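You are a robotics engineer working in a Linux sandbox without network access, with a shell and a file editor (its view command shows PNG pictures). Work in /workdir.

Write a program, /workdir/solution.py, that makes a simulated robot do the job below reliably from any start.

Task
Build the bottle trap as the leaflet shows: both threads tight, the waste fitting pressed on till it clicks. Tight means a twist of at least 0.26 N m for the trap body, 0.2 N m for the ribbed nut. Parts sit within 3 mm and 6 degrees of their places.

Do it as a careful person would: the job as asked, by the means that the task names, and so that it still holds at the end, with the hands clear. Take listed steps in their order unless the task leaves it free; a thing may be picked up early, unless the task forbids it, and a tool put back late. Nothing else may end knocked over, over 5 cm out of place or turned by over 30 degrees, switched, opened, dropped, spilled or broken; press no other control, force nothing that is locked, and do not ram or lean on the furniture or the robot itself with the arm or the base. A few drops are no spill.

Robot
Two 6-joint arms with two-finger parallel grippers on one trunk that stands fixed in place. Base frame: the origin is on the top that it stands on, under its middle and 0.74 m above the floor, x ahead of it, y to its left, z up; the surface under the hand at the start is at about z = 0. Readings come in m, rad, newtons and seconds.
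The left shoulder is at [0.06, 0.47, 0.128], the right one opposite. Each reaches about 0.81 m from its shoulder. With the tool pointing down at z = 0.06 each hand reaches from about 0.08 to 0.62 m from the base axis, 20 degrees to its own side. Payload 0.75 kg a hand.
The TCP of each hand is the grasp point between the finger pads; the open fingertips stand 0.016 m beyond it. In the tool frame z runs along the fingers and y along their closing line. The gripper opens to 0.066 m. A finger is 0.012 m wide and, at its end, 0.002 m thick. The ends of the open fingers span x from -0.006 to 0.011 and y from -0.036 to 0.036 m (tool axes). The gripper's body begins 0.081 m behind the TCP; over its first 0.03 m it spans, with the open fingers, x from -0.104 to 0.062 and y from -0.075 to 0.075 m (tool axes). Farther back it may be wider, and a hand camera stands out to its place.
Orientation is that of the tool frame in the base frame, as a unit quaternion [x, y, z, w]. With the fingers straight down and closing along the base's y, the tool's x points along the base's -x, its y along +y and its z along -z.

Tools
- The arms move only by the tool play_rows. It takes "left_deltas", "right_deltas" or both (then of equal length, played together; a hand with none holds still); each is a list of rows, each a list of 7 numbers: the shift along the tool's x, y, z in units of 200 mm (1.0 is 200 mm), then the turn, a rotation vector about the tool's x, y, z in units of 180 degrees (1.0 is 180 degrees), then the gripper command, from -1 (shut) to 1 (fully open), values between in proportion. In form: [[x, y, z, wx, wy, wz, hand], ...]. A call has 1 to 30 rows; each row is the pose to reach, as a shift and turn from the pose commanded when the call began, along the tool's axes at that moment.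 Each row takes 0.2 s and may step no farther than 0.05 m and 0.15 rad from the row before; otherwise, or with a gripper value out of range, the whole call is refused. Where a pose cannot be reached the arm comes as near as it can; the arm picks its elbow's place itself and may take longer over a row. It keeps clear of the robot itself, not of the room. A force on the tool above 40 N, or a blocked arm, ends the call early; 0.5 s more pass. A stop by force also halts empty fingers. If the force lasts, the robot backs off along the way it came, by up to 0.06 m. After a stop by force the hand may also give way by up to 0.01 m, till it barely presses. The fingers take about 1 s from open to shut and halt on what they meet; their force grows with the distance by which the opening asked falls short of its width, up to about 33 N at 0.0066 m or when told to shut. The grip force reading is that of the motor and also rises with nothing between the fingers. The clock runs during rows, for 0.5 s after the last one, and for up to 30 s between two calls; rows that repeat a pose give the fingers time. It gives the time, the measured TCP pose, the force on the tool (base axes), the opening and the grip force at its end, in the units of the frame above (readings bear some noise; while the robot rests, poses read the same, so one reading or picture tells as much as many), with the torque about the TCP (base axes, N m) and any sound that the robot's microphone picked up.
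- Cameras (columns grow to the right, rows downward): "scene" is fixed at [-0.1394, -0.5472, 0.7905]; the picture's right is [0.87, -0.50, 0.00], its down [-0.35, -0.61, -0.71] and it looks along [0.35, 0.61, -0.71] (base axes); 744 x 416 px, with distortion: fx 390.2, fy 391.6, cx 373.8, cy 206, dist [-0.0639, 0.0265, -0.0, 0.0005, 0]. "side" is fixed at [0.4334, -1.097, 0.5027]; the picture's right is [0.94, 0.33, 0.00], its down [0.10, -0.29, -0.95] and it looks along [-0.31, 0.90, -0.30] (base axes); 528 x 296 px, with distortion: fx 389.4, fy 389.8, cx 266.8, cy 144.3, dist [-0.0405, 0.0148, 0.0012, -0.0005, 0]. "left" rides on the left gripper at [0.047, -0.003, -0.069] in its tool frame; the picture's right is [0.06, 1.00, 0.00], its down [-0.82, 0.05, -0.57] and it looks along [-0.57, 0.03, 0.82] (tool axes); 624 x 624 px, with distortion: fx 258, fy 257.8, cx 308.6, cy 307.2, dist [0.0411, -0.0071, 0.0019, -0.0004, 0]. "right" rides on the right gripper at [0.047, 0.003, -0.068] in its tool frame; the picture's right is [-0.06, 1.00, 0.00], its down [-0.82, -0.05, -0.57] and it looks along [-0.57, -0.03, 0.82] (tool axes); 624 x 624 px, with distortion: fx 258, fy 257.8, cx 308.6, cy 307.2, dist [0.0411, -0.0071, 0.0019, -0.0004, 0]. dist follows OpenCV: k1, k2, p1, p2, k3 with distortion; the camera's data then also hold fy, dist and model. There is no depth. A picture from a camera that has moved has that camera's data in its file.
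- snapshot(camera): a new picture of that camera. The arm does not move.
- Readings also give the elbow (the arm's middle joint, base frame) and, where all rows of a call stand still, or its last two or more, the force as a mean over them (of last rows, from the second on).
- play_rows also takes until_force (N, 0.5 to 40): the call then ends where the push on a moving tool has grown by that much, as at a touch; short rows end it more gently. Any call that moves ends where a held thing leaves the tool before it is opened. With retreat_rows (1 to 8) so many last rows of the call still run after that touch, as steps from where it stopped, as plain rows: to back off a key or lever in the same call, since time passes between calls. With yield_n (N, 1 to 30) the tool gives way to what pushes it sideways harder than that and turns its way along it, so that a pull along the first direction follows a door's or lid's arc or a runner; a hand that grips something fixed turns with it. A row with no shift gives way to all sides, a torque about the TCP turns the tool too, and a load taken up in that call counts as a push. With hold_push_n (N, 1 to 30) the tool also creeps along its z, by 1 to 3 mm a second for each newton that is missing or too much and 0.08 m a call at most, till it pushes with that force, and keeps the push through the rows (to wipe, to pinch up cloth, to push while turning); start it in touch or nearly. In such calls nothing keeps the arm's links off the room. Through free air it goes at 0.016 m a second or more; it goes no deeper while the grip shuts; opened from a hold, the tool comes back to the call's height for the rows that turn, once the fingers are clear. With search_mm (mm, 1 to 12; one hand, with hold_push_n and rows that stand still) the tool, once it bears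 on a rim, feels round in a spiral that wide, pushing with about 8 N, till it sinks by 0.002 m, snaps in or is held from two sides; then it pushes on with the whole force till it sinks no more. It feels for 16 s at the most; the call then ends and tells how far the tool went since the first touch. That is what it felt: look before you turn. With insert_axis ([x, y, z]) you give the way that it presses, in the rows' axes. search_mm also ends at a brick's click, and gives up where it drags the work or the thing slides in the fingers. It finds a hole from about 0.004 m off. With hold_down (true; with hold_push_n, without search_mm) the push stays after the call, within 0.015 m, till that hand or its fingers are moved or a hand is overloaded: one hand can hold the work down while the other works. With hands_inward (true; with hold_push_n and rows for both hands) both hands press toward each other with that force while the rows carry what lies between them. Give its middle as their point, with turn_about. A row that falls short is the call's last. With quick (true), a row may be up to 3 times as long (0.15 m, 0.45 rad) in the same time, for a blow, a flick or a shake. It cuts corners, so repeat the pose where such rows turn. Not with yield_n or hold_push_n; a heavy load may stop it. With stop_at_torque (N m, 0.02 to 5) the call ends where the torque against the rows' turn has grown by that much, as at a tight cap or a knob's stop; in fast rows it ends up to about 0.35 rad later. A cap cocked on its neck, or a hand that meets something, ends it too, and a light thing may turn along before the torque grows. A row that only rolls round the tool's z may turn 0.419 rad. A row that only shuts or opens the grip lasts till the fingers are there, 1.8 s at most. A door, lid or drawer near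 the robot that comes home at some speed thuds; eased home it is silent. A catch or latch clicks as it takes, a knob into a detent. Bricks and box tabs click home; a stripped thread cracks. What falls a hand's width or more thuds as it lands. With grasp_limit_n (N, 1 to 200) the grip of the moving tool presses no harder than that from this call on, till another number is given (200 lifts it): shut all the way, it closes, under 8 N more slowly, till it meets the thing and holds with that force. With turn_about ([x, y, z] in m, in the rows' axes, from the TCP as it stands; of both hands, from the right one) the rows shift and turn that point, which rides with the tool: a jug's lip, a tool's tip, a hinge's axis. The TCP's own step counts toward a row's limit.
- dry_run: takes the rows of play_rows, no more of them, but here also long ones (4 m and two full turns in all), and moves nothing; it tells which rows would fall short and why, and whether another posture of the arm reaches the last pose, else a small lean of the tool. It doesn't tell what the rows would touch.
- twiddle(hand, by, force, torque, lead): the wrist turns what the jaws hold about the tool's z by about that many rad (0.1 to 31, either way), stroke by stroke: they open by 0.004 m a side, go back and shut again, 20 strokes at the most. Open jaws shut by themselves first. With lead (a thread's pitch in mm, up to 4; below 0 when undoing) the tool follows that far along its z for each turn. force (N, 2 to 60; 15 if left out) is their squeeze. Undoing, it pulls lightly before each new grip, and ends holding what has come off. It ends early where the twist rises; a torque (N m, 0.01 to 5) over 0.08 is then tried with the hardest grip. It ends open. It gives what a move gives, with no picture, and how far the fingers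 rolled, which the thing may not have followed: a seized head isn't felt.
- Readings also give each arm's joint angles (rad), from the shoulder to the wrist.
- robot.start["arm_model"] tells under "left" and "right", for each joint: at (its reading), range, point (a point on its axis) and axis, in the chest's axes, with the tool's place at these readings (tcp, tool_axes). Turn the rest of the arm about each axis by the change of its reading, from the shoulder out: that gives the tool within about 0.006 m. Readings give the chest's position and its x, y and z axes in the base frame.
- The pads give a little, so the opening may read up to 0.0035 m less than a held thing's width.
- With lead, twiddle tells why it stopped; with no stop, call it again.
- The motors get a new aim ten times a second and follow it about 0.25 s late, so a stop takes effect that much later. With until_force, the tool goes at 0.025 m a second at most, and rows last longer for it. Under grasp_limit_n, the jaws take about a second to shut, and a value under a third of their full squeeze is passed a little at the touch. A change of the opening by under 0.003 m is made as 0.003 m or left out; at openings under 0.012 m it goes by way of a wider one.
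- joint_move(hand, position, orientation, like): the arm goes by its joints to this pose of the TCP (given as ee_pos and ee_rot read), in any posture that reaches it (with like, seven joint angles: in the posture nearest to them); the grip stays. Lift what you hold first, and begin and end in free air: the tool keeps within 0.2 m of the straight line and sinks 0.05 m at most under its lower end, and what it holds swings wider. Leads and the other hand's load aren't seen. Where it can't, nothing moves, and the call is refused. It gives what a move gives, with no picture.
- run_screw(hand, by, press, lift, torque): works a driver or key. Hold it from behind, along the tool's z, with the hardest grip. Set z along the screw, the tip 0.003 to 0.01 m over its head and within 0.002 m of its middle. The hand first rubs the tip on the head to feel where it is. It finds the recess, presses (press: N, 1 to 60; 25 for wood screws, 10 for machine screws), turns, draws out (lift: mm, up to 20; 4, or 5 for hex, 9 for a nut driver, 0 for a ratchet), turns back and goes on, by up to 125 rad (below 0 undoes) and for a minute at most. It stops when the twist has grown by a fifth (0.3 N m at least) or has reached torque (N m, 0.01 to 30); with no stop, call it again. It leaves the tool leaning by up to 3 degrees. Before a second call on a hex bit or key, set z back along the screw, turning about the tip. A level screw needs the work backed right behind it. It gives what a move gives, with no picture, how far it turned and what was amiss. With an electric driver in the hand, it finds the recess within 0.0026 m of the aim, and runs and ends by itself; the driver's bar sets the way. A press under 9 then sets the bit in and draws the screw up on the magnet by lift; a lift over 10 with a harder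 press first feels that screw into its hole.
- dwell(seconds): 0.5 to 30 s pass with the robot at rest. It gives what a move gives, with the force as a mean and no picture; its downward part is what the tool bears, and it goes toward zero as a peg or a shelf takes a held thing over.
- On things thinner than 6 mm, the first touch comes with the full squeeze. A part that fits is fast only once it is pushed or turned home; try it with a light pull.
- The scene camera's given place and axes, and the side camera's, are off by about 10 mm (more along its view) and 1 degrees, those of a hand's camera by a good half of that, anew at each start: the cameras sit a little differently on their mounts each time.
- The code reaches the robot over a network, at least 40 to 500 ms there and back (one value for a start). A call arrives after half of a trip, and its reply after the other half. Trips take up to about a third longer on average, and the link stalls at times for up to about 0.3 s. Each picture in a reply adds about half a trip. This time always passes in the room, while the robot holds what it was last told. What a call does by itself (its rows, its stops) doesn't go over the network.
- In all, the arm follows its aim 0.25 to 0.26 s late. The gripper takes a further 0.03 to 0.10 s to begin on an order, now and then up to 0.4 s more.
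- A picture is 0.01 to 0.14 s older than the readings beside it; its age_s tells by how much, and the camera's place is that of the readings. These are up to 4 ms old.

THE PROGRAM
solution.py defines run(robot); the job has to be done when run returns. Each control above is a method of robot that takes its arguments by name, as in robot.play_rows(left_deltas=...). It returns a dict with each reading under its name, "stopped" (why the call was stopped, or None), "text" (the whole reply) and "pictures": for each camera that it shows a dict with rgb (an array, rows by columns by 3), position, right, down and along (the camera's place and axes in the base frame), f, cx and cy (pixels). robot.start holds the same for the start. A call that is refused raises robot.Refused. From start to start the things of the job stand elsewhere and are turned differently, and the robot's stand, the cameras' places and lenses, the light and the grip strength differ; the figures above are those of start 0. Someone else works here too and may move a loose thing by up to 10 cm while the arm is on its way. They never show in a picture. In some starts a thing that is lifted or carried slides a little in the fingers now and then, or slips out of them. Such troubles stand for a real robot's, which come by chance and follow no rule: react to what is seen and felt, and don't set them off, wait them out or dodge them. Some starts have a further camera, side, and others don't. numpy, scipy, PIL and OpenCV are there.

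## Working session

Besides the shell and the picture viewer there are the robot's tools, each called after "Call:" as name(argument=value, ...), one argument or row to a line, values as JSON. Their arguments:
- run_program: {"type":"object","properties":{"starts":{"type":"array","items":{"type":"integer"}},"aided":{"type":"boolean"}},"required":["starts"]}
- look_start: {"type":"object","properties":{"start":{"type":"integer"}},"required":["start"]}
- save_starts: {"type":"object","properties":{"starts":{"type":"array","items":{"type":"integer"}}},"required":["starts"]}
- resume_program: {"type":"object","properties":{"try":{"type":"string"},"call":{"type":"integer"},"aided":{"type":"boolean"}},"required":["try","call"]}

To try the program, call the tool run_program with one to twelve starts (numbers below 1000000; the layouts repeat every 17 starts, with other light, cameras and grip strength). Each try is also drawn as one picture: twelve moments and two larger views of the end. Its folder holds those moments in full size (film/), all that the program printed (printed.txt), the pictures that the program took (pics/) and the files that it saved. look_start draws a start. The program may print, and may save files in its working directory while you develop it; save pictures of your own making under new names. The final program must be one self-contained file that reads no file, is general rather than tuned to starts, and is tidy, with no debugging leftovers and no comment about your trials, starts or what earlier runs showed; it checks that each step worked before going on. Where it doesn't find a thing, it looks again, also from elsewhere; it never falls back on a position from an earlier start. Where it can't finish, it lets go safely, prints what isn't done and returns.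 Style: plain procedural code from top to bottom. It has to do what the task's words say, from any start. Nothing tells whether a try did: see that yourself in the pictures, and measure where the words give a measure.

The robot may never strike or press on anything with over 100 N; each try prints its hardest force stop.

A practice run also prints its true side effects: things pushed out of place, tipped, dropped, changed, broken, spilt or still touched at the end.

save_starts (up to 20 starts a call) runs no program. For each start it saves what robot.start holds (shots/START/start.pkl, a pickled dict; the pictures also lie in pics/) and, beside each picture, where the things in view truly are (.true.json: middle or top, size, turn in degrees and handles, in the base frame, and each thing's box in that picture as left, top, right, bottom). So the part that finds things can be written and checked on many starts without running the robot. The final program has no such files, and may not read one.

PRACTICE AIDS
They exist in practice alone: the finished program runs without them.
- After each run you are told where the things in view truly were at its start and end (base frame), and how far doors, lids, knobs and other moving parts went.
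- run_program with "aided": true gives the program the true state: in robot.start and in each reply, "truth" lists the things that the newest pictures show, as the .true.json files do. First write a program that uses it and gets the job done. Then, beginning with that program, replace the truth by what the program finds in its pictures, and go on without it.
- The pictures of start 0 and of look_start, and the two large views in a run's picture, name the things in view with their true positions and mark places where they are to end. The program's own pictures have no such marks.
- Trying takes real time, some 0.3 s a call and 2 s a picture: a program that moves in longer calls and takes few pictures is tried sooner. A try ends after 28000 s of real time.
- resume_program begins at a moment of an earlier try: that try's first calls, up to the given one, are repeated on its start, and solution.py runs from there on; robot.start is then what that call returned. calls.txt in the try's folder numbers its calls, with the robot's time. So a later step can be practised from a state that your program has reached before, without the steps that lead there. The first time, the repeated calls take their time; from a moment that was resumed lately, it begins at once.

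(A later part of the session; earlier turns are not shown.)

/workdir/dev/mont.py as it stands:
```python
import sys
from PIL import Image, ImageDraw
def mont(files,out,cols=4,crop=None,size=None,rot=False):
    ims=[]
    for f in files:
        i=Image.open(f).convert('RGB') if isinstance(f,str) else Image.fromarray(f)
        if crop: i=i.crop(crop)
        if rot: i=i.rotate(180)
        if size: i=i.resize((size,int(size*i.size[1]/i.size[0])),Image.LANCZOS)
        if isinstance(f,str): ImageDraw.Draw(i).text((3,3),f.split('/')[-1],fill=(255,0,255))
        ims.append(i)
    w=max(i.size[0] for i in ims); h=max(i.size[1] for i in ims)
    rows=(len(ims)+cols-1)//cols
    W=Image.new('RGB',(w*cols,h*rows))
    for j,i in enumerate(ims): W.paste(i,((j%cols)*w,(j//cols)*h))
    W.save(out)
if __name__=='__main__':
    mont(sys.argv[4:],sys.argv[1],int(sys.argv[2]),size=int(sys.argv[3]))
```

```bash
cd /workdir; cat dev/eye.py dev/cal.py dev/parts.py
```

```text
# ---------------------------------------------------------------- the hand cameras

def frame(p, R=np.eye(3)):
    T = np.eye(4)
    T[:3, :3], T[:3, 3] = R, p
    return T


def carry(T, points):
    return points @ T[:3, :3].T + T[:3, 3]


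def shifted(T, x):
    """The pose T moved by x[:3] and turned by x[3:] about its own place, both in its own axes."""
    return T @ frame(x[:3], turn(x[3:]))


def learn_mounts(start):
    S['mount'] = {}
    for hand in HANDS:
        picture = start['pictures'][hand]
        axes = np.array([picture['right'], picture['down'], picture['along']]).T
        given = frame(picture['position'], Rotation.from_matrix(axes).as_matrix())
        S['mount'][hand] = np.linalg.inv(frame(*chain(hand, joints(hand))[:2])) @ given


def mount(hand):
    """The camera in the tool's frame."""
    T, cal = S['mount'][hand], S['cal'][hand]
    return frame(T[:3, 3] + cal[6:9], turn(cal[9:12]) @ T[:3, :3])


def tool(view):
    return frame(*truly(view['hand'], view['q'])[:2])


def camera(view):
    return tool(view) @ mount(view['hand'])


def make_view(hand, picture, q, width):
    lens = (picture['f'], picture.get('fy', picture['f']), picture['cx'], picture['cy'], picture.get('dist', np.zeros(5)))
    return {'hand': hand, 'q': q, 'width': width, 'lens': lens, 'rgb': picture['rgb']}


def look(hand):
    call('dwell', seconds=1.0)
    picture = call('snapshot', camera=hand)['pictures'][hand]
    return make_view(hand, picture, joints(hand), S['now'][hand + '_grip_width'])


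def project(view, points):
    """Pixels of points given in the camera's frame."""
    fx, fy, cx, cy, (k1, k2, p1, p2, _) = view['lens']
    depth = np.maximum(points[..., 2], 1e-3)
    x, y = points[..., 0] / depth, points[..., 1] / depth
    r2 = np.minimum(x * x + y * y, 4.0)
    k = 1 + k1 * r2 + k2 * r2 * r2
    return np.stack([fx * (x * k + 2 * p1 * x * y + p2 * (r2 + 2 * x * x)) + cx,
                     fy * (y * k + p1 * (r2 + 2 * y * y) + 2 * p2 * x * y) + cy], -1)


def sample(image, pixels):
    pixels = np.clip(pixels, -10, 2000).astype(np.float32)
    return cv2.remap(image, pixels[..., 0], pixels[..., 1], cv2.INTER_LINEAR)


def normals(view, points, tangents):
    """Pixels of edge points, and the edges' normals in the picture."""
    pixels = project(view, points)
    along = project(view, points + 1e-4 * tangents) - pixels
    along /= np.linalg.norm(along, axis=-1, keepdims=True) + 1e-12
    return pixels, np.stack([-along[..., 1], along[..., 0]], -1)


def seek_edges(view, pixels, across, reach, polarity):
    """How far along its normal each point's edge lies, and how distinct it is (0 to 1)."""
    if 'smooth' not in view:
        view['smooth'] = cv2.GaussianBlur(view['rgb'].astype(np.float32), (0, 0), 0.6)
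    step = 0.5 if reach < 8 else 1.0
    offsets = np.arange(-reach - 2 * step, reach + 2.1 * step, step)
    grid = pixels[:, None] + offsets[:, None] * across[:, None]
    along = (across[:, ::-1] * [1, -1])[:, None]
    profile = sum(sample(view['smooth'], grid + k * along) for k in (-1.2, 0, 1.2)) / 3
    slope = (profile[:, 2:] - profile[:, :-2]) / (2 * step)
    slope = polarity * slope.mean(-1) if polarity else np.sqrt((slope ** 2).mean(-1))
    before, middle, after = slope[:, :-2], slope[:, 1:-1], slope[:, 2:]
    contrast = middle / (profile[:, 2:-2].mean(-1) + 40)
    merit = np.sqrt(np.maximum(contrast, 0)) * (middle >= before) * (middle > after) / (1 + (offsets[2:-2] / reach) ** 2)
    best = np.arange(len(pixels)), merit.argmax(1)
    bend = np.maximum(2 * middle[best] - before[best] - after[best], 1e-6)
    shift = offsets[2:-2][best[1]] + step * np.clip(0.5 * (after[best] - before[best]) / bend, -0.5, 0.5)
    clear = (merit[best] > 0) * contrast[best] ** 2
    return shift, clear / (clear + (0.08 if polarity else 0.03) ** 2)


def fit(x, spread, staged, outlines, reaches, centre=None):
    """Adjust x until the outlines lie on the edges in the pictures.

    staged(x) gives, for each sighting, the thing's pose in the camera's frame; outlines(poses) gives its view, edge
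    points, their tangents and their polarity. Returns x and, for each sighting, the share of its outline that was found.
    """
    centre = x.copy() if centre is None else centre
    free = np.eye(len(x))[np.array(spread) > 0]
    spread = free @ spread
    for reach in reaches:
        poses = staged(x)
        found = []
        for T, (view, points, tangents, polarity) in zip(poses, outlines(poses)):
            if len(points) < 6:
                found.append(None)
                continue
            pixels, across = normals(view, carry(T, points), tangents @ T[:3, :3].T)
            shift, clear = seek_edges(view, pixels, across, reach, polarity)
            found.append((view, points, across, (pixels * across).sum(1) + shift, clear))
        nudged = [staged(x + 1e-5 * unit) for unit in free]
        rates = [np.array([(moved[k] - T)[:3] for moved in nudged]) / 1e-5 for k, T in enumerate(poses)]
        for scale in np.geomspace(reach / 2, max(0.6, reach / 8), 4):
            H, g, shares = np.diag(spread ** -2.0), free @ (centre - x) / spread ** 2, []
            for T, rate, match in zip(staged(x), rates, found):
                if match is None:
                    shares.append(0.0)
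                    continue
                view, points, across, goal, clear = match
                seen = carry(T, points)
                miss = goal - (project(view, seen) * across).sum(1)
                pull = np.c_[across, -(across * seen[:, :2]).sum(1) / seen[:, 2]] * view['lens'][0] / seen[:, 2:]
                J = (pull[:, :, None] * np.c_[points, np.ones(len(points))][:, None]).reshape(-1, 12) @ rate.reshape(-1, 12).T
                weight = clear / (1 + (miss / scale) ** 2) ** 2
                trust = weight / (scale ** 2 * (2 + len(points) / 60))
                H, g = H + J.T @ (J * trust[:, None]), g + J.T @ (miss * trust)
                shares.append(float(np.mean(clear / (1 + (miss / 1.2) ** 4))))
            x = x + np.linalg.solve(H, g) @ free
    return x, shares


# ---------------------------------------------------------------- fingers and trays, which calibrate the arms

FINGER = 1e-3 * np.array([[-19.0, 6.4, -70.9], [-22.0, 7.9, -60.2], [-26.28, 6.93, -53.45], [-1.17, -0.1, 14.55],
                          [8.48, 0.36, 16.49], [18.41, 24.43, -35.57], [29.3, 22.2, -49.9], [26.8, 26.0, -59.2], [19.8, 34.0, -71.9]])
TRAY = np.array([0.1, 0.135, 0.013, 0.002, 0.0015])
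CAL_SPREAD = np.r_[np.radians([0.8, 0.6, 0.6, 2.5, 2.5, 2.5]), [0.006] * 3, np.radians([0.6] * 3), 0.004, 0.002, 0.002]


def finger_points(view, side):
    return (FINGER + [0, view['width'] / 2, 0]) * [1, side, 1]


def unhidden(view, pixels):
    """Which pixels lie in the picture and clear of the fingers."""
    if 'free' not in view:
        height, width = view['rgb'].shape[:2]
        free = np.zeros((height, width), np.uint8)
        free[4:-4, 4:-4] = 1
        for side in (-1, 1):
            corners = project(view, carry(np.linalg.inv(mount(view['hand'])), finger_points(view, side)))
            cv2.fillPoly(free, [np.int32(corners)], 0)
            cv2.polylines(free, [np.int32(corners)], True, 0, 11)
        view['free'] = free
    return sample(view['free'], pixels.reshape(-1, 1, 2)).reshape(pixels.shape[:-1]) > 0 if pixels.size else np.zeros(0, bool)


def finger_outline(view):
    points, tangents = [], []
    for side in (-1, 1):
        corners = finger_points(view, side)
        for a, b, count in ((2, 3, 30), (3, 4, 4), (4, 5, 30)):
            points.append(np.linspace(corners[a], corners[b], count + 2)[1:-1])
            tangents.append(np.tile(side * (corners[a] - corners[b]) / np.linalg.norm(corners[a] - corners[b]), (count, 1)))
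    return view, np.vstack(points), np.vstack(tangents), 1


def tray_outline(view, T):
    eye = np.linalg.inv(T)[:3, 3]
    points, tangents = [], []
    for out, half, length in (((1, 0, 0), *TRAY[:2]), ((0, 1, 0), *TRAY[1::-1]), ((-1, 0, 0), *TRAY[:2]), ((0, -1, 0), *TRAY[1::-1])):
        out = np.array(out, float)
        beyond = eye @ out - half
        radius = TRAY[4] if beyond > 0 else TRAY[3]
        level = radius if beyond > 0 else TRAY[2] - radius
        slant = np.arctan2(-beyond, eye[2] - level)
        middle = out * (half - radius + radius * np.cos(slant)) + UP * (level + radius * np.sin(slant))
        steps = np.arange(0.02 - length, length - 0.019, 0.005)
        points.append(middle + steps[:, None] * np.cross(UP, out))
        tangents.append(np.tile(np.cross(UP, out), (len(steps), 1)))
    points, tangents = np.vstack(points), np.vstack(tangents)
    seen = carry(T, points)
    keep = (seen[:, 2] > 0.03) & unhidden(view, project(view, seen))
    return view, points[keep], tangents[keep], 1


def overhead(view, image, height, corner, shape, step):
    """The picture as it falls on a level plane, in rows along x, and where it is valid."""
    x, y = np.meshgrid(corner[0] + step * np.arange(shape[0]), corner[1] + step * np.arange(shape[1]), indexing='ij')
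    seen = carry(np.linalg.inv(camera(view)), np.stack([x, y, np.full(x.shape, height)], -1))
    pixels = project(view, seen)
    unhidden(view, pixels[:1, :1])
    return sample(image, pixels), (seen[..., 2] > 0.03) & (sample(view['free'], pixels) > 0)


def find_tray(view):
    """How well the dark tray on this hand's side stands out from the light table (0 to 1), and its rough place."""
    shoulder = SHOULDER[view['hand']]
    step, corner = 0.005, np.array([-0.2, shoulder[1] / 2 - 0.35])
    flat, valid = overhead(view, view['rgb'].mean(-1).astype(np.float32), 0.008, corner, (160, 140), step)
    light = np.float32(valid * np.clip((flat / np.percentile(flat[valid], 85) - 0.58) / 0.12, -1, 1))
    x, y = np.meshgrid(corner[0] + step * np.arange(160), corner[1] + step * np.arange(140), indexing='ij')
    possible = (np.hypot(x - shoulder[0], y - shoulder[1]) > 0.16) & (np.hypot(x, y) > 0.13) & (y * shoulder[1] > 0)
    x, y = np.meshgrid(*[step * np.arange(-42, 43)] * 2, indexing='ij')
    best = (-1, None)
    for yaw in np.radians(np.arange(0, 180, 3)):
        outside = np.maximum(np.abs(x * np.cos(yaw) + y * np.sin(yaw)) - TRAY[0], np.abs(y * np.cos(yaw) - x * np.sin(yaw)) - TRAY[1])
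        pattern = np.where(outside > 0, 1.0 * (outside < 0.025), -0.3 - 0.7 * (outside > -0.025))
        match = possible * cv2.filter2D(light, -1, np.float32(pattern / np.abs(pattern).sum()), borderType=cv2.BORDER_CONSTANT)
        cell = np.unravel_index(match.argmax(), match.shape)
        if match[cell] > best[0]:
            best = (match[cell], frame([*(corner + step * np.array(cell)), 0], turn([0, 0, yaw])))
    return best


# ---------------------------------------------------------------- the parts

# Sections through the parts' walls: (radius, height) in mm, outward along the base and up the outside.
SECTIONS = {
    'cup': [(0, 0), (25.8, 0), (28.2, 3.7), (28, 35.8), (24, 35.8), (23.8, 47.8), (21, 46.9), (21, 5.4), (0, 5.4)],
    'ring': [(24.9, 0), (28.3, 0), (28.5, 4), (24.7, 4)],
    'body': [(24.6, 0), (28.6, 0), (28.6, 16.5), (28.1, 17), (28.1, 58), (26.6, 62), (19.3, 63.5), (19.3, 78), (16.4, 78),
             (16.4, 58), (24.6, 58)],
    'outlet': [(13, 22), (16, 22), (16, 55.5), (13, 55.5)],
    'tube': [(13.1, 0), (16.1, 0), (16.1, 69.8), (19, 69.8), (19, 72.5), (16.1, 72.5), (16.1, 125), (13.1, 124.4)],
    'washer': [(16.9, 0), (19.3, 0), (19.5, 6), (16.5, 6)],
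    'nut': [(20.2, 0), (24.5, 0), (24.6, 26), (16.5, 26), (17, 22.4), (20.2, 22.4)],
    'fitting': [(16.6, 0), (20.1, 0), (20.1, 20), (23.2, 29), (23.4, 42), (29, 43), (29.1, 44.3), (22.6, 46), (20.4, 42),
                (20.4, 30), (13, 30), (13, 22), (16.4, 22)],
    'strainer': [(0, 0), (19.5, 0), (19.5, 8), (18.2, 10), (6.5, 10), (6.5, 33), (5.8, 34), (0, 34)],
}
MARKS = {'tube': [(16.1, 100.5), (16.1, 103)]}
OUTLET = frame([0, 0, 0.036], turn([0, np.pi / 2, 0]))
PIECES = {name: [(name, np.eye(4))] for name in SECTIONS}
PIECES.update(barrel=[('body', np.eye(4))], body=[('body', np.eye(4)), ('outlet', OUTLET)])
GRAIN = 0.00025


def solid(name):
    """The section as a raster, a little shrunk, for telling what it hides."""
    rasters = S.setdefault('solid', {})
    if name not in rasters:
        raster = np.zeros((520, 130), np.uint8)
        cv2.fillPoly(raster, [np.int32(np.round(1e-3 * np.array(SECTIONS[name]) / GRAIN + [0, 2]))], 1)
        rasters[name] = cv2.erode(raster, np.ones((3, 3), np.uint8))
    return rasters[name]


def blocked(name, points, eye):
    """Which of these points the piece hides from the eye, all in the piece's frame."""
    height = 1e-3 * max(z for _, z in SECTIONS[name])
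    ray = eye - points
    length = np.linalg.norm(ray, axis=1, keepdims=True)
    ray = ray / length
    middle = UP * height / 2
    bound = np.hypot(height / 2, 0.03)
    nearest = ((middle - points) * ray).sum(1)
    near = np.flatnonzero((np.linalg.norm(points + nearest[:, None] * ray - middle, axis=1) < bound) & (nearest > -bound))
    hidden = np.zeros(len(points), bool)
    if len(near):
        steps = np.maximum(nearest[near] - bound, 0.0008)[:, None] + np.arange(0, 2 * bound, 0.0012)
        path = points[near, None] + np.minimum(steps, length[near])[..., None] * ray[near, None]
        cells = np.stack([np.hypot(path[..., 0], path[..., 1]), path[..., 2]], -1) / GRAIN + [0, 2]
        hidden[near] = sample(solid(name), cells).any(1)
    return hidden


def contours(name, eye, gap):
    """Points and tangents of a piece's rims and flanks as seen from the eye, about gap apart."""
    section = 1e-3 * np.array(SECTIONS[name], float)
    walls = np.roll(section, -1, 0) - section
    outward = walls[:, ::-1] * [1, -1] / np.linalg.norm(walls, axis=1, keepdims=True)
    distance, toward = np.hypot(eye[0], eye[1]), np.arctan2(eye[1], eye[0])
    rims = [(corner, outward[k - 1], outward[k]) for k, corner in enumerate(section) if corner[0] > 0]
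    rims += [(1e-3 * np.array(mark), np.array([1.0, 0.0]), np.array([1.0, 0.0])) for mark in MARKS.get(name, [])]
    points, tangents = [], []
    for (r, z), before, after in rims:
        angles = np.linspace(0, 2 * np.pi, max(16, int(2 * np.pi * r / gap)), endpoint=False)
        facing = [nr * (distance * np.cos(angles - toward) - r) + nz * (eye[2] - z) > 0 for nr, nz in (before, after)]
        convex = before[0] * after[1] - before[1] * after[0] > 0
        sharp = before @ after < 0.6 or before @ after == 1
        angles = angles[(facing[0] & facing[1] & sharp) | ((facing[0] ^ facing[1]) & convex)]
        points.append(np.c_[r * np.cos(angles), r * np.sin(angles), np.full(len(angles), z)])
        tangents.append(np.c_[-np.sin(angles), np.cos(angles), np.zeros(len(angles))])
    for start, wall, (nr, nz) in zip(section, walls, outward):
        count = int(np.linalg.norm(wall) / gap)
        grazing = (nr * start[0] - nz * (eye[2] - start[1])) / (nr * distance) if nr > 0.3 else 1
        if count and abs(grazing) < 1:
            r, z = (start + (np.arange(count)[:, None] + 0.5) / count * wall).T
            for angle in toward + np.array([-1, 1]) * np.arccos(grazing):
                points.append(np.c_[r * np.cos(angle), r * np.sin(angle), z])
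                tangents.append(np.tile([-nz * np.cos(angle), -nz * np.sin(angle), nr], (count, 1)))
    return np.vstack(points), np.vstack(tangents)


def part_outline(view, name, T, others=(), spacing=3.0):
    """The visible edges of a part whose pose in the camera's frame is T; others are (name, T) of parts that may hide it."""
    eye = np.linalg.inv(T)[:3, 3]
    gap = max(0.0012, spacing * np.linalg.norm(eye) / view['lens'][0])
    points, tangents = [], []
    for piece, inner in PIECES[name]:
        p, t = contours(piece, carry(np.linalg.inv(inner), eye), gap)
        points.append(carry(inner, p))
        tangents.append(t @ inner[:3, :3].T)
    points, tangents = np.vstack(points), np.vstack(tangents)
    seen = carry(T, points)
    keep = (seen[:, 2] > 0.02) & unhidden(view, project(view, seen))
    for part, where in [(name, T), *others]:
        for piece, inner in PIECES[part]:
            back = np.linalg.inv(where @ inner)
            keep[keep] = ~blocked(piece, carry(back, seen[keep]), back[:3, 3])
    return view, points[keep], tangents[keep], 0
```

```bash
cd /workdir; cat dev/find.py dev/room.py
```

```text
# ---------------------------------------------------------------- finding parts

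HEIGHT = {name: 1e-3 * max(z for _, z in section) for name, section in SECTIONS.items()}
FLOOR, RIB = 0.004, 0.012
AREA, CELL = (np.array([-0.15, -0.5]), (480, 800)), 0.00125
HUE = {'ring': np.array([-1.0, 0.0, 1.0]), 'washer': np.array([1.0, -1.0, 0.0])}


def directions(image, faint):
    """The direction of edges, as cosine and sine of twice their normal's angle, fading where they are faint."""
    flat = cv2.GaussianBlur(np.log(np.float32(image) + 40), (0, 0), 0.8)
    gx, gy = cv2.Sobel(flat, -1, 1, 0) / 8, cv2.Sobel(flat, -1, 0, 1) / 8
    xx, xy, yy = (cv2.transform(product, np.full((1, 3), 1 / 3)) for product in (gx * gx, gx * gy, gy * gy))
    return np.dstack([xx - yy, 2 * xy]) / (xx + yy + faint ** 2)[..., None]


def grain(views, height):
    """The direction of edges on a level plane, over all views."""
    total, count = np.zeros((2, *AREA[1]), np.float32), np.ones(AREA[1], np.float32)
    for view in views:
        eye = camera(view)[:3, 3]
        sight = eye[2] - height
        low, high = (np.int32(np.clip((eye[:2] + side * sight - AREA[0]) / CELL, 0, AREA[1])) for side in (-1, 1))
        if (high - low).min() < 10:
            continue
        flat, valid = overhead(view, view['rgb'].astype(np.float32), height, AREA[0] + CELL * low, high - low, CELL)
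        total[:, low[0]:high[0], low[1]:high[1]] += valid * directions(flat.transpose(1, 0, 2), 0.03).T
        count[low[0]:high[0], low[1]:high[1]] += valid
    return total / count


def peaks(field, points, normal_angles, count):
    """The places where edges through these points, with these normals, match best, each with its match."""
    cells = np.int32(np.round(points / CELL)) + 50
    match = 0
    for channel, wave in zip(field, (np.cos, np.sin)):
        pattern = np.zeros((101, 101), np.float32)
        np.add.at(pattern, tuple(cells.T), wave(2 * normal_angles) / len(cells))
        match = match + cv2.filter2D(channel, -1, pattern, borderType=cv2.BORDER_CONSTANT)
    found = []
    for _ in range(count):
        i, j = np.unravel_index(match.argmax(), match.shape)
        found.append((float(match[i, j]), AREA[0] + CELL * np.array([i, j])))
        match[max(i - 8, 0):i + 9, max(j - 8, 0):j + 9] = -1
    return found


def standing_guesses(name, views):
    top = max(z for _, z in SECTIONS[name]) if name != 'strainer' else SECTIONS[name][2][1]
    radii = [1e-3 * r for r, z in SECTIONS[name] if abs(z - top) < 1.8 and r > 10]
    angles = np.tile(np.radians(np.arange(0, 360, 2)), len(radii))
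    points = np.repeat(radii, 180)[:, None] * np.c_[np.cos(angles), np.sin(angles)]
    found = []
    for base in (RIB, FLOOR / 2) if name in HUE else (FLOOR, 0.0):
        found += [(match, frame([*place, base])) for match, place in peaks(grain(views, base + top / 1000), points, angles, 5)]
    return [T for _, T in sorted(found, key=lambda guess: -guess[0])[:6]]


def lying_guesses(name, views):
    radius = 1e-3 * SECTIONS[name][1][0]
    field = grain(views, FLOOR + radius)
    along = np.tile(np.linspace(-0.4, 0.4, 50) * HEIGHT[name], 6)
    aside = np.repeat(radius * np.array([-1.1, -1.05, -1, 1, 1.05, 1.1]), 50)
    found = []
    for heading in np.radians(np.arange(0, 180, 5)):
        points = np.c_[along, aside] @ turn([0, 0, heading])[:2, :2].T
        found += [(match, place, heading) for match, place in peaks(field, points, np.full(300, heading + np.pi / 2), 2)]
    guesses, taken = [], []
    for _, place, heading in sorted(found, key=lambda guess: -guess[0]):
        if len(taken) < 3 and all(np.linalg.norm(place - p) > 0.02 or abs(wrap(heading - h, np.pi)) > 0.4 for p, h in taken):
            taken.append((place, heading))
            for way in (heading, heading + np.pi):
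                R = turn([0, 0, way]) @ turn([0, np.pi / 2, 0])
                guesses += [frame(np.r_[place, FLOOR + radius] - R[:, 2] * (HEIGHT[name] / 2 + shift), R) for shift in (-0.016, -0.008, 0, 0.008)]
    return guesses


def refine(name, T, views, spread, reaches=(4, 2), others=(), held=False):
    """Fit a part's pose (in the tool's frame if held) to the views; also gives the share of its outline that was found."""
    eyes = [np.linalg.inv(mount(view['hand']) if held else camera(view)) for view in views]
    around = [[(part, np.linalg.inv(camera(view)) @ where) for part, where in others] for view in views]
    counts = []

    def outlines(poses):
        seen = [part_outline(view, name, P, near) for view, P, near in zip(views, poses, around)]
        counts[:] = [len(outline[1]) for outline in seen]
        return seen

    x, shares = fit(np.zeros(6), spread, lambda x: [eye @ shifted(T, x) for eye in eyes], outlines, reaches)
    return shifted(T, x), float(np.dot(shares, counts) / (sum(counts) + 20))


def locate(name, guesses, view, span, spread, others=(), held=False):
    """Like refine for one view, but first scanning round each guess by this span along the part's axes."""
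    eye = np.linalg.inv(mount(view['hand']) if held else camera(view))
    near = [(part, np.linalg.inv(camera(view)) @ where) for part, where in others]
    field = cv2.GaussianBlur(directions(view['rgb'], 0.015), (0, 0), 0.8)
    steps = np.array(np.meshgrid(*[np.arange(-size, size + 1e-6, 0.0008) for size in span])).reshape(3, -1).T
    starts = []
    for T in guesses:
        _, points, tangents, _ = part_outline(view, name, eye @ T, near, 7.0)
        if len(points) < 10:
            continue
        nx, ny = normals(view, carry(eye @ T, points), tangents @ (eye @ T)[:3, :3].T)[1].T
        match = np.einsum('spc,pc->s', sample(field, project(view, carry(eye @ T, points + steps[:, None]))),
                          np.c_[nx * nx - ny * ny, 2 * nx * ny]) / (len(points) + 10)
        for _ in range(3):
            step = steps[match.argmax()]
            starts.append((match.max(), shifted(T, np.r_[step, 0, 0, 0])))
            match[np.linalg.norm(steps - step, axis=1) < 0.002] = -1
    fits = [refine(name, T, [view], spread, (3, 2, 2), others, held) for _, T in sorted(starts, key=lambda start: -start[0])[:4]]
    return max(fits, key=lambda result: result[1], default=(guesses[0], 0.0))


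def clearest(views, p, count):
    """The views that show this place largest."""
    def size(view):
        seen = carry(np.linalg.inv(camera(view)), p + 0.02 * np.r_[np.eye(3), -np.eye(3)])
        return np.mean(unhidden(view, project(view, seen)) & (seen[:, 2] > 0.03)) ** 2 / np.linalg.norm(seen[0])
    return sorted(views, key=size)[-count:]


def tint(name, T, views):
    """How strongly a rubber ring's own colour shows along its top."""
    r = 1e-3 * np.mean([r for r, _ in SECTIONS[name]])
    angles = np.radians(np.arange(0, 360, 10))
    points = carry(T, np.c_[r * np.cos(angles), r * np.sin(angles), np.full(36, HEIGHT[name])])
    colours = []
    for view in views:
        pixels = project(view, carry(np.linalg.inv(camera(view)), points))
        colours += list(sample(view['rgb'], pixels[None])[0][unhidden(view, pixels)])
    colours = np.array(colours + [np.zeros(3)], float)
    return float(np.median(colours @ HUE[name] / (colours.max(1) + 10)))


def aim_outlet(T, views, others=()):
    """Turn the trap body about its axis so that its outlet lies where the views show it."""
    def match(P):
        total = []
        for view in views:
            seen = np.linalg.inv(camera(view)) @ P
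            _, points, tangents, _ = part_outline(view, 'outlet', seen @ OUTLET, [('body', seen)])
            if len(points):
                shift, clear = seek_edges(view, *normals(view, carry(seen @ OUTLET, points), tangents @ (seen @ OUTLET)[:3, :3].T), 3, 0)
                total += list(clear ** 3 / (1 + (shift / 2) ** 2))
        return sum(total) / (len(total) + 30)
    turned = [shifted(T, [0, 0, 0, 0, 0, angle]) for angle in np.radians(np.arange(0, 360, 6))]
    return max((P for P in turned if P[2, 0] > -0.4), key=match)


def find(name, views, known):
    """The best pose for a part in these views, away from the known parts, and the share of its outline that was found."""
    guesses = standing_guesses(name, views) + (lying_guesses(name, views) if name == 'body' else [])
    best = (np.eye(4), 0.0)
    for T in guesses:
        middle = carry(T, UP * HEIGHT[name] / 2)
        if any(np.linalg.norm((carry(P, UP * HEIGHT[part] / 2) - middle)[:2]) < 0.03 for part, P in known.items()):
            continue
        near = clearest(views, middle, 4)
        spread = [0.003, 0.003, 0.002, 0, 0, 0] if T[2, 2] > 0.5 else [0.002, 0.004, 0.006, 0.08, 0.02, 0]
        T, share = refine('barrel' if name == 'body' else name, T, near, spread, (5, 3, 2), list(known.items()))
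        if name in HUE and tint(name, T, near) < 0.25:
            continue
        if S.get('verbose'): print('     ',name,np.round(T[:3,3]*1000),round(T[2,2]),round(share,2))
        if share > best[1]:
            best = (T, share)
    if name == 'body' and best[1]:
        near = clearest(views, carry(best[0], UP * HEIGHT[name] / 2), 5)
        best = refine(name, aim_outlet(best[0], near), near, [0.002, 0.002, 0.002, 0.02, 0.02, 0.1], others=list(known.items()))
    return best


def calibrate(views, shadows, things, reaches):
    """Fit joint offsets, camera mounts and the things' poses to the views of the things and of the fingers."""
    hands, names, first = list(shadows), list(things), dict(things)
    pairs = [(view, name) for view in views for name in names
             if name not in PIECES or np.linalg.norm(camera(view)[:3, 3] - things[name][:3, 3]) < 0.42]

    def staged(x):
        S['cal'].update(zip(hands, x[:15 * len(hands)].reshape(-1, 15)))
        things.update({name: shifted(first[name], step) for name, step in zip(names, x[15 * len(hands):].reshape(-1, 6))})
        eyes = {id(view): np.linalg.inv(camera(view)) for view in views}
        return [np.linalg.inv(mount(hand)) for hand in hands] + [eyes[id(view)] @ things[name] for view, name in pairs]

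    def outlines(poses):
        seen = [finger_outline(shadows[hand]) for hand in hands]
        for (view, name), T in zip(pairs, poses[len(hands):]):
            eye = T @ np.linalg.inv(things[name])
            others = [(part, eye @ things[part]) for part in names if part in PIECES and part != name]
            seen.append(part_outline(view, name, T, others) if name in PIECES else tray_outline(view, T))
        return seen

    spread = [CAL_SPREAD] * len(hands)
    for name in names:
        if name not in PIECES:
            spread.append([0.05, 0.05, 0, 0, 0, 0.2])
        else:
            spread.append([0.01, 0.01, 0.002, 0, 0, 0.1 * (name == 'body')] if things[name][2, 2] > 0.9 else [0.01] * 3 + [0.1] * 3)
    x = np.concatenate([S['cal'][hand] for hand in hands] + [np.zeros(6 * len(names))])
    x, shares = fit(x, np.concatenate(spread), staged, outlines, reaches, np.zeros(len(x)))
    staged(x)
    for view in views:
        view.pop('free', None)
    return shares


# ---------------------------------------------------------------- getting about

SIDE = {'left': 1, 'right': -1}
GIRTH = {name: 1e-3 * max(r for r, _ in section) for name, section in SECTIONS.items()}


def box(x, y, z):
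    return np.array(np.meshgrid(*[np.linspace(*span, max(2, int((span[1] - span[0]) / 0.014) + 1)) for span in (x, y, z)])).reshape(3, -1).T


def hand_points(width):
    """Points on the fingers, the gripper's body and the cameras, in the tool's frame."""
    tip = np.array([[-0.002, 0, 0.016], [0.009, 0, 0.016], [-0.002, 0.003, 0.016], [0.009, 0.003, 0.016]])
    knuckle = np.array([[-0.027, 0.005, -0.05], [0.03, 0.005, -0.05], [-0.02, 0.032, -0.05], [0.03, 0.032, -0.05]])
    finger = np.vstack([np.linspace(tip, knuckle, 8).reshape(-1, 3), box((-0.025, 0.028), (0.005, 0.036), (-0.08, -0.05))]) + [0, width / 2, 0]
    return np.vstack([finger, finger * [1, -1, 1], box((-0.035, 0.035), (-0.075, 0.075), (-0.11, -0.081)),
                      box((-0.104, -0.04), (-0.024, 0.024), (-0.13, -0.09)), box((0.035, 0.064), (-0.02, 0.02), (-0.09, -0.063))])


def clearance(points, but=()):
    """How far these points stay from the parts, the mast and the places where the leaflet may lean."""
    x, y, z = points.T
    gaps = [np.hypot(x, y) - np.where(z < 0.1, 0.05, 0.03), np.maximum(np.abs(x - 0.115) * -1 + 0.2 + 0.4 * z, np.abs(y) - 0.34)]
    for name, T in S['things'].items():
        for piece, inner in PIECES.get(name, []) if name not in but else []:
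            local = carry(np.linalg.inv(T @ inner), points)
            beyond = np.c_[np.hypot(local[:, 0], local[:, 1]) - GIRTH[piece], np.abs(local[:, 2] - HEIGHT[piece] / 2) - HEIGHT[piece] / 2]
            gaps.append(np.linalg.norm(np.maximum(beyond, 0), axis=1) + np.minimum(beyond.max(1), 0))
    return float(np.min(gaps))


def reachable(hand, p, R):
    q = posture(hand, p, R)
    return bool((q > LIMITS[0]).all() and (q < LIMITS[1]).all() and np.linalg.norm(truly(hand, q)[0] - p) < 1e-4)


def visit(hand, p, yaw=0.0, pitch=0.0, lean=0.0):
    """Swing to a place above the parts; the angles are in degrees, yaw counted from the arm's own bearing."""
    p = np.array(p, float)
    R = down(bearing(hand, p) + SIDE[hand] * np.radians(yaw), np.radians(pitch), SIDE[hand] * np.radians(lean))
    if reachable(hand, p, R):
        swing(hand, posture(hand, p, R))
        return True
    return False


def park(hand):
    visit(hand, [0.2, SIDE[hand] * 0.45, 0.3])


def views_from(hand, spot, stations):
    """Look from each station: x and y (to the hand's own side) from the spot, height, and the angles of visit."""
    return [look(hand) for x, y, z, *angles in stations if visit(hand, [spot[0] + x, spot[1] + SIDE[hand] * y, z], *angles)]


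def survey():
    """Calibrate both arms on the trays and find all parts."""
    views, shadows, things = [], {}, {}
    for hand in HANDS:
        seen = views_from(hand, [0.14, SIDE[hand] * 0.23], [(0, 0, 0.28, 0), (0, 0, 0.26, -85), (0, 0, 0.26, 85)])
        match, tray = max((find_tray(view) for view in seen), key=lambda guess: guess[0])
        seen += views_from(hand, tray[:2, 3], [(0.02, -0.03, 0.2, 165, -10), (-0.02, 0.09, 0.2, 0, 15), (0.07, 0.02, 0.21, 0, 0, -25),
                                               (-0.06, 0.02, 0.21, 0, 0, 25), (0, -0.04, 0.24, 0, -25), (0, -0.17, 0.2, 0)])
        shadows[hand] = dict(seen[0], rgb=np.uint8(np.sort([view['rgb'] for view in seen], 0)[-3:].mean(0)))
        calibrate([], {hand: shadows[hand]}, {}, [45, 30, 15, 8, 4, 2])
        guesses = [find_tray(view) for view in seen[:3]]
        best = int(np.argmax([match for match, _ in guesses]))
        seen.insert(0, seen.pop(best))
        own = {hand: guesses[best][1]}
        for count in (1, 2, 3, 4, 6, len(seen)):
            calibrate(seen[:count], {hand: shadows[hand]}, own, [30, 20, 10, 4] if count < 4 else [15, 6, 3])
        things.update(own)
        views += seen
        park(hand)
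    calibrate(views, shadows, things, [15, 8, 4, 2])
    parts = {}
    for name in ('ring', 'washer', 'nut', 'cup', 'tube', 'fitting', 'body', 'strainer'):
        parts[name], share = find(name, views, parts)
        print(name, np.round(parts[name][:3, 3], 4), round(share, 2))
    things.update(parts)
    for hand in HANDS:
        views += views_from(hand, things['cup'][:2, 3], [(0, 0.01, 0.22, 0), (0.02, 0, 0.14, 90), (0.02, 0, 0.14, -90), (0, 0.02, 0.13, 0),
                                                        (0, 0.05, 0.17, 0, 30), (0, 0.01, 0.19, 165)])
        park(hand)
    shares = calibrate(views, shadows, things, [6, 3, 2])
    S['things'] = things
    S['survey'] = views, shadows
    print('shares', np.round(np.percentile([s for s in shares if s], [10, 50, 90]), 2))


def wake(robot):
    S['robot'], S['now'] = robot, robot.start
    learn_mounts(robot.start)
    for hand in HANDS:
        S['grip'][hand] = 1.0
        sync(hand)
        p, R = pose(hand)
        line(hand, np.r_[p[:2], max(p[2], 0.3)], R)
    for hand in HANDS:
        park(hand)
```

```bash
cd /workdir; cat dev/job.py dev/dbg.py dev/e7.py
```

```text
# ---------------------------------------------------------------- taking and carrying

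def shell(name):
    """Points on a part's outside."""
    angles = np.radians(np.arange(0, 360, 30))
    return np.vstack([carry(inner, np.c_[GIRTH[piece] * np.cos(angles), GIRTH[piece] * np.sin(angles), np.full(12, z)])
                      for piece, inner in PIECES[name] for z in np.linspace(0, HEIGHT[piece], 6)])


def burden(hand):
    """Points on the hand and on what it holds, in the tool's frame."""
    points = hand_points(S['now'][hand + '_grip_width'])
    if hand in S['held']:
        name, T = S['held'][hand]
        points = np.vstack([points, carry(T, shell(name))])
    return points


def travel(hand, p, R):
    """Go up, across and down to a pose, as high as the things on the way call for."""
    p0, R0 = pose(hand)
    points, best = burden(hand), None
    for height in np.arange(min(p0[2], p[2]), 0.36, 0.015):
        ends = [np.r_[end[:2], max(end[2], height)] for end in (p0, p)]
        if best and not (reachable(hand, ends[0], R0) and reachable(hand, ends[1], R)):
            break
        a, b = solve(hand, ends[0], R0, joints(hand)), posture(hand, ends[1], R)
        swept = np.vstack([carry(frame(*truly(hand, q)[:2]), points) for q in np.linspace(a, b, 24)])
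        gap = min(clearance(swept), swept[:, 2].min() - 0.015, 0.025)
        if not best or gap > best[0] + 0.001:
            best = (gap, ends, b)
        if gap >= 0.025:
            break
    _, ends, b = best
    if ends[0][2] > p0[2]:
        line(hand, ends[0], R0)
    reply = swing(hand, b)
    return line(hand, p, R) if ends[1][2] > p[2] else reply


def around(name):
    return [(part, T) for part, T in S['things'].items() if part in PIECES and part != name]


def sight(hand, name, span=0.008, view=None):
    """Look at a standing part and put its place right; gives the share of its outline that was found."""
    view = view or look(hand)
    others = around(name)
    if hand in S['held']:
        others.append((S['held'][hand][0], tool(view) @ S['held'][hand][1]))
    T, share = locate(name, [S['things'][name]], view, (span, span, 0), [0.002, 0.002, 0.0005, 0, 0, 0.1 * (name == 'body')], others)
    print('   sight', name, mm(T[:3, 3]), 'moved', mm(T[:3, 3] - S['things'][name][:3, 3]), round(share, 2))
    S['things'][name] = T
    return share


def inspect(hand, view=None):
    """See how the part sits in the fingers; gives the share of its outline that was found."""
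    name, T = S['held'][hand]
    view = view or look(hand)
    P, share = locate(name, [T], view, (0.004, 0.004, 0.004), (0.002, 0.002, 0.002, 0.05, 0.05, 0.1 * (name == 'body')), held=True)
    print('   held', name, mm(P[:3, 3]), 'tilt', np.degrees(P[:2, 2]).round(1), 'moved', mm(P[:3, 3] - T[:3, 3]), round(share, 2))
    S['held'][hand] = name, P
    return share


def grasp_axes(hand, name, p, width, yaws, pitch=0.0):
    """The tool's axes for coming down on a place, with the most room round the hand."""
    def merit(yaw):
        R = down(bearing(hand, p) + yaw, pitch)
        points = carry(frame(p, R), hand_points(width))
        return min(*[clearance(points + UP * lift, [name]) for lift in (0, 0.03, 0.06)], 0.02) - 0.002 * abs(yaw)
    for yaw in sorted(yaws, key=merit, reverse=True):
        R = down(bearing(hand, p) + yaw, pitch)
        if reachable(hand, p, R):
            print('   yaw', round(np.degrees(yaw)), 'merit', round(merit(yaw), 4))
            return R


def take(hand, name, height, width=0.0, yaws=np.radians(np.arange(-120, 121, 10)), pitch=0.0, opening=0.066, aside=0.0, forward=0.0):
    """Take a standing part, with the TCP this high above its base."""
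    R = grasp_axes(hand, name, S['things'][name][:3, 3] + UP * height, opening, yaws, pitch)
    point = np.array([forward, aside, 0.0])
    fingers(hand, 0.066)
    travel(hand, S['things'][name][:3, 3] + UP * (HEIGHT[name] + 0.035), R)
    sight(hand, name)
    line(hand, S['things'][name][:3, 3] + UP * (max(height, HEIGHT[name] + 0.016) + 0.008) - R @ point, R)
    sight(hand, name, 0.003)
    if opening < 0.066:
        fingers(hand, opening, 6)
    goal = S['things'][name][:3, 3] + UP * height
    p = goal - R @ point
    line(hand, p, R, 0.004)
    ok = settle(hand, point, goal, within=0.0007)
    print('   miss', mm(placed(hand, point)[0] - goal), ok)
    T = np.linalg.inv(frame(*pose(hand))) @ S['things'].pop(name)
    T[1, 3] += aside - carry(T, UP * height)[1]
    S['held'][hand] = name, T
    fingers(hand, width, 6)
    rep(hand, 'shut')
    return p, R


def tool_for(hand, p, yaw=0.0, lean=0.0):
    """The tool's pose that stands the held part on p, upright but for a lean toward the tool's side."""
    T = S['held'][hand][1]
    R = down(bearing(hand, p) + yaw)
    axis = R @ T[:3, 2]
    pivot = np.cross(axis, UP)
    R = turn(R[:, 0] * lean) @ turn(pivot / np.sinc(np.arccos(min(axis[2], 1)) / np.pi)) @ R
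    return p - R @ T[:3, 3], R


def let_go(hand, opening=0.066):
    name, T = S['held'].pop(hand)
    S['things'][name] = frame((frame(*pose(hand)) @ T)[:3, 3], turn([0, 0, np.arctan2(*(pose(hand)[1] @ T[:3, 0])[1::-1])]))
    fingers(hand, opening, 5)


def join(name, level):
    """From now on the part counts as a piece of the stack that stands on the cup."""
    T = np.linalg.inv(S['things']['cup']) @ S['things'].pop(name)
    T = frame(UP * level, turn(UP * np.arctan2(T[1, 0], T[0, 0])))
    PIECES['cup'] = PIECES['cup'] + [(piece, T @ inner) for piece, inner in PIECES[name]]
    S['pieces'] = PIECES['cup']


def offer(hand, level, yaw=0.0, gap=0.003):
    """Look at the held part and at the stack, and hold the part's base this gap above that level of the stack."""
    p, R = tool_for(hand, carry(S['things']['cup'], UP * (level + 0.014)), yaw)
    travel(hand, p - R[:, 0] * 0.045, R)
    view = look(hand)
    inspect(hand, view)
    sight(hand, 'cup', view=view)
    top = carry(S['things']['cup'], UP * level)
    line(hand, *tool_for(hand, top + UP * 0.012, yaw))
    line(hand, *tool_for(hand, top + UP * (gap + 0.001), yaw), 0.004)
    point = S['held'][hand][1][:3, 3]
    ok = settle(hand, point, top, gap, 0.0004)
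    print('   offered', ok, mm(placed(hand, point)[0] - top))
    return point, top


def roll(hand, angle, rate=0.3, **options):
    count = int(abs(angle) / rate) + 1
    return play(hand, [S['aim'][hand] + np.eye(6)[5] * angle * min(k / count, 1) for k in range(1, count + 3)], **options)


def press(hand, depth):
    """Aim this far below where the tool is, which pushes with about a newton for each millimetre; 0 sets the arm at ease."""
    q = joints(hand)
    sag, band = slack(q)
    aim = q + sag + np.eye(6)[1] * (band[1] * (depth > 0) - depth / placed(hand, np.zeros(3))[1][2, 1])
    return play(hand, [S['aim'][hand] + (aim - S['aim'][hand]) * min(k / 3, 1) for k in range(1, 6)])


def twist(hand):
    """The torque about the tool's z with which the hand turns the work."""
    return -float(np.dot(call('dwell', seconds=0.5)[hand + '_wrist_torque'], pose(hand)[1][:, 2]))


def steady(hand, height, tilt):
    """Take the stack from the side, at this height above its base."""
    p = carry(S['things']['cup'], UP * height)
    R = down(bearing(hand, p), np.pi / 2 - tilt)
    fingers(hand, 0.066)
    visit(hand, np.r_[p[:2] - 0.33 * R[:2, 2], 0.27])
    swing(hand, posture(hand, p - 0.13 * R[:, 2] + UP * 0.05, R))
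    line(hand, p - 0.05 * R[:, 2], R, 0.015)
    sight(hand, 'cup')
    line(hand, carry(S['things']['cup'], UP * height), R, 0.008)
    press(hand, 0)
    fingers(hand, 0, 6); rep(hand)


def withdraw(hand):
    fingers(hand, 0.066, 5)
    p, R = pose(hand)
    line(hand, p - 0.05 * R[:, 2], R, 0.01)
    line(hand, p - 0.13 * R[:, 2] + UP * 0.05, R)
    visit(hand, np.r_[p[:2] - 0.33 * R[:2, 2], 0.27])
    park(hand)


import pickle,os,glob
np.set_printoptions(precision=3,suppress=True,linewidth=200)
LOG=[]; TRUTH={}; N=[0]
_call=call; _look=look
def call(name,**kw):
    r=_call(name,**kw); N[0]+=1
    TRUTH.update({t['name']:t for t in r.get('truth',[])})
    if 'clock' in r and (r['stopped'] or extras(r)): print('   !',N[0],name,*(extras(r) or [r['stopped']]))
    return r
def extras(r): return [l for l in r['text'].split('\n') if l.strip() and not l.startswith(('left_','right_','chest','clock','left joints','right joints','stops so far'))]
def look(h):
    v=_look(h); LOG.append(dict(v,n=N[0],truth=dict(TRUTH),cal={k:c.copy() for k,c in S['cal'].items()})); return v
def rep(h,tag=''):
    r=S['now']; p,R=pose(h)
    print(f"#{N[0]} {r['clock']:.0f}s {tag} {h} p",np.round(p*1000,1),'z',np.round(np.degrees(R[:2,2]),1),'q5',round(joints(h)[5],2),'F',r[h+'_force'],'T',r[h+'_wrist_torque'],'w',r[h+'_grip_width'],'g',r[h+'_gripper_force'])
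def TT(n): return [v for k,v in TRUTH.items() if n in k and 'tray' not in k][0]
def tell(*names):
    call('snapshot',camera='scene')
    for n in names:
        t=TT(n); print('   TRUTH',n,t['centre'],'yaw',t['yaw'],'tilt',t['tilt'],t['foot_top_z'],{k:v for k,v in t.items() if k not in('name','centre','yaw','tilt','foot_top_z','size','box')} or '')
def slim(o):
    if isinstance(o,dict): return {k:slim(v) for k,v in o.items() if k not in ('robot','smooth','free','solid','pictures','now')}
    if isinstance(o,(list,tuple)): return type(o)(slim(v) for v in o)
    return o
def checkpoint(tag):
    call('dwell',seconds=0.5)
    pickle.dump((slim(S),N[0],TRUTH),open(f'state_{tag}.pkl','wb')); print('CHECKPOINT',tag,'call',N[0])
def restore(robot,run,tag):
    s,N[0],t=pickle.load(open(glob.glob(f'/workdir/runs/{run}/state_{tag}.pkl')[0],'rb')); S.update(s); TRUTH.update(t)
    S['robot'],S['now']=robot,robot.start
    PIECES['cup']=S.get('pieces',PIECES['cup'])
def end(): pickle.dump((slim(LOG),slim({k:v for k,v in S.items() if k!='survey'})),open('log.pkl','wb'))
D=np.radians
def mm(v): return np.round(np.array(v)*1000,1)
def lag(h):
    q=joints(h); sag,band=slack(q); print('      q',q,'aim-q-sag',mm(S['aim'][h]-q-sag),'band',mm(band))
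def rise(h,d):
    p,R=pose(h); return line(h,p+UP*d,R,0.01)
def run(robot):
  try:
    restore(robot,'038_start5','nut')
    h='right'; o='left'; sync(h); sync(o)
    p,R=take(h,'fitting',0.044); rise(h,0.03); tell('fitting')
    if inspect(h)<0.45: return
    point,top=offer(h,0.1732); tell('fitting','tube'); look(h)
    checkpoint('fit_over')
    print(sink(h,0.012)); print(mm(placed(h,point)[0]-top)); rep(h); tell('fitting','tube')
    line(h,*tool_for(h,top-UP*0.02),0.003); print(mm(placed(h,point)[0]-top)); rep(h); tell('fitting','tube'); look(h)
    for d in (0.005,0.01,0.015,0.02,0.025):
        press(h,d); print(d,mm(placed(h,point)[0]-top)); rep(h); tell('fitting','tube')
    press(h,0); let_go(h); rise(h,0.04); join('fitting',0.151); sight(h,'cup'); tell('fitting','tube')
    checkpoint('fitting')
  finally: end()
```

View /workdir/start0/pics/000_scene.png

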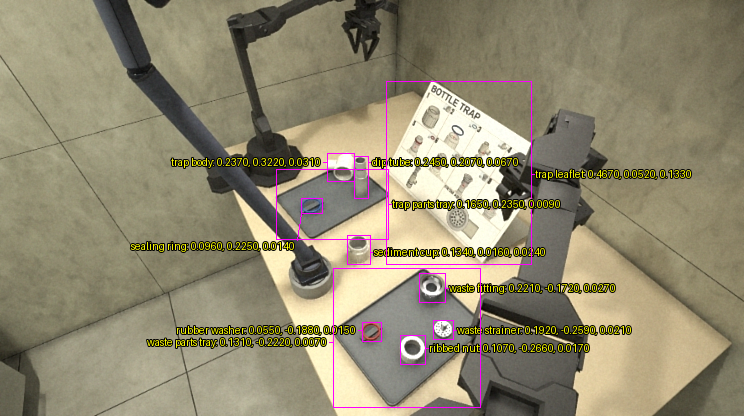

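```bash
cd /workdir; ls runs | tail -5; ls pics | head -80; cat dev/show.py dev/base.py; tail -30 runs/040_start5/printed.txt | cut -c1-260; df -h . | tail -1
```

```text
036_start5
037_start5
038_start5
039_start5
040_start5
a.png
b.png
leaf.png
m0.png
m1.png
m2.png
import sys,glob,pickle,os
sys.path.insert(0,'/workdir/dev')
from mont import mont
from PIL import Image, ImageDraw
import numpy as np
run=sorted(glob.glob('/workdir/runs/'+sys.argv[1]+'*'))[-1] if sys.argv[1]!='last' else sorted(glob.glob('/workdir/runs/*'))[-1]
f=[x for x in sorted(glob.glob(run+'/pics/*.png')) if not os.path.basename(x).startswith('000') and ('scene' not in x) and 'side' not in x]
sel=eval('np.array(f)['+(sys.argv[2] if len(sys.argv)>2 else ':')+']')
crop=eval(sys.argv[3]) if len(sys.argv)>3 else (130,110,490,470)
print(run,len(f))
mont([str(s) for s in sel],'/workdir/pics/a.png',min(4,len(sel)),crop=crop,size=int(sys.argv[4]) if len(sys.argv)>4 else 420,rot=True)
import sys
for f in ('arm','eye','cal','parts','find','room','off'):
    exec(open(f'/workdir/dev/{f}.py').read())
import json,os
from PIL import Image
D=np.radians
def mm(v): return np.round(np.array(v)*1000,1)
def from_pics(run,first,tag='survey'):
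    s,_,tr=pickle.load(open(f'/workdir/runs/{run[:0]}{run}/state_{tag}.pkl','rb')); S.update(s)
    V=[]
    for f in sorted(glob.glob(f'/workdir/runs/{run}/pics/*.json')):
        b=os.path.basename(f); n=int(b[:3]); h=b[4:-5]
        if n<first or h not in HANDS: continue
        j=json.load(open(f)); j['rgb']=np.array(Image.open(f[:-4]+'png').convert('RGB'))
        T=frame(j['position'],Rotation.from_matrix(np.array([j['right'],j['down'],j['along']]).T).as_matrix())@np.linalg.inv(S['mount'][h])
        cal=S['cal'][h]; S['cal'][h]=np.zeros(15); q=posture(h,T[:3,3],T[:3,:3]); S['cal'][h]=cal
        V.append(dict(make_view(h,j,q,0.0659),n=n))
    return V,tr
   TRUTH tube [0.155, 0.005, 0.111] yaw -155.0 tilt 1 [0.048, 0.174] 
[  0.1   0.4 -19.2]
#598 1152s  right p [153.5   5.3 195.3] z [0.5 0.3] q5 0.02 F [4.7, 25.8, 7.2] T [-0.4, 0.06, 0.04] w 0.0528 g 30.5
   TRUTH fitting [0.154, 0.005, 0.176] yaw 149.0 tilt 0 [0.153, 0.199] 
   TRUTH tube [0.155, 0.005, 0.111] yaw -155.0 tilt 0 [0.048, 0.173] 
0.005 [ -0.2   0.4 -20. ]
#602 1156s  right p [153.2   5.3 194.4] z [0.5 0.3] q5 0.02 F [-1.0, -3.5, 5.7] T [0.03, 0.06, 0.03] w 0.0528 g 30.3
   TRUTH fitting [0.154, 0.005, 0.175] yaw 149.0 tilt 0 [0.152, 0.198] 
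   TRUTH tube [0.155, 0.005, 0.111] yaw -155.0 tilt 0 [0.048, 0.173] 
   ! 604 play_rows heard: snap
0.01 [  0.3   0.6 -22.4]
#604 1159s  right p [153.7   5.8 192. ] z [ 0.4 -0.1] q5 0.02 F [-2.5, -11.4, 4.6] T [-0.13, -0.07, 0.02] w 0.0519 g 27.5
   TRUTH fitting [0.155, 0.005, 0.174] yaw 152.0 tilt 0 [0.151, 0.197] 
   TRUTH tube [0.155, 0.005, 0.111] yaw -154.0 tilt 0 [0.048, 0.173] 
0.015 [  0.4   0.9 -22.4]
#606 1161s  right p [153.8   6.  192.1] z [ 0.4 -0. ] q5 0.02 F [-2.5, -11.9, 12.0] T [-0.28, -0.06, -0.02] w 0.0519 g 27.2
   TRUTH fitting [0.155, 0.006, 0.174] yaw 152.0 tilt 0 [0.151, 0.197] 
   TRUTH tube [0.155, 0.005, 0.111] yaw -154.0 tilt 0 [0.048, 0.173] 
0.02 [  0.8   2.3 -22.5]
#608 1164s  right p [154.2   7.5 191.9] z [ 0.4 -0.2] q5 0.02 F [-4.4, -20.6, 10.3] T [0.39, 0.05, 0.0] w 0.0519 g 27.0
   TRUTH fitting [0.155, 0.007, 0.174] yaw 152.0 tilt 1 [0.151, 0.198] 
   TRUTH tube [0.155, 0.006, 0.111] yaw -154.0 tilt 1 [0.048, 0.174] 
0.025 [  0.7   2.9 -22.4]
#610 1166s  right p [154.1   8.2 192. ] z [ 0.4 -0.2] q5 0.02 F [-4.1, -20.4, 14.9] T [0.13, 0.07, 0.02] w 0.0519 g 27.0
   TRUTH fitting [0.155, 0.008, 0.174] yaw 152.0 tilt 1 [0.151, 0.198] 
   TRUTH tube [0.155, 0.007, 0.111] yaw -154.0 tilt 1 [0.048, 0.174] 
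   sight cup [154.    5.3  -0.2] moved [0.8 0.8 0.5] 0.6
   TRUTH fitting [0.155, 0.005, 0.174] yaw 153.0 tilt 0 [0.151, 0.197] 
   TRUTH tube [0.155, 0.005, 0.111] yaw -154.0 tilt 0 [0.048, 0.173] 
CHECKPOINT fitting call 618
/dev/vda        252G  4.6G   77G   6% /
```

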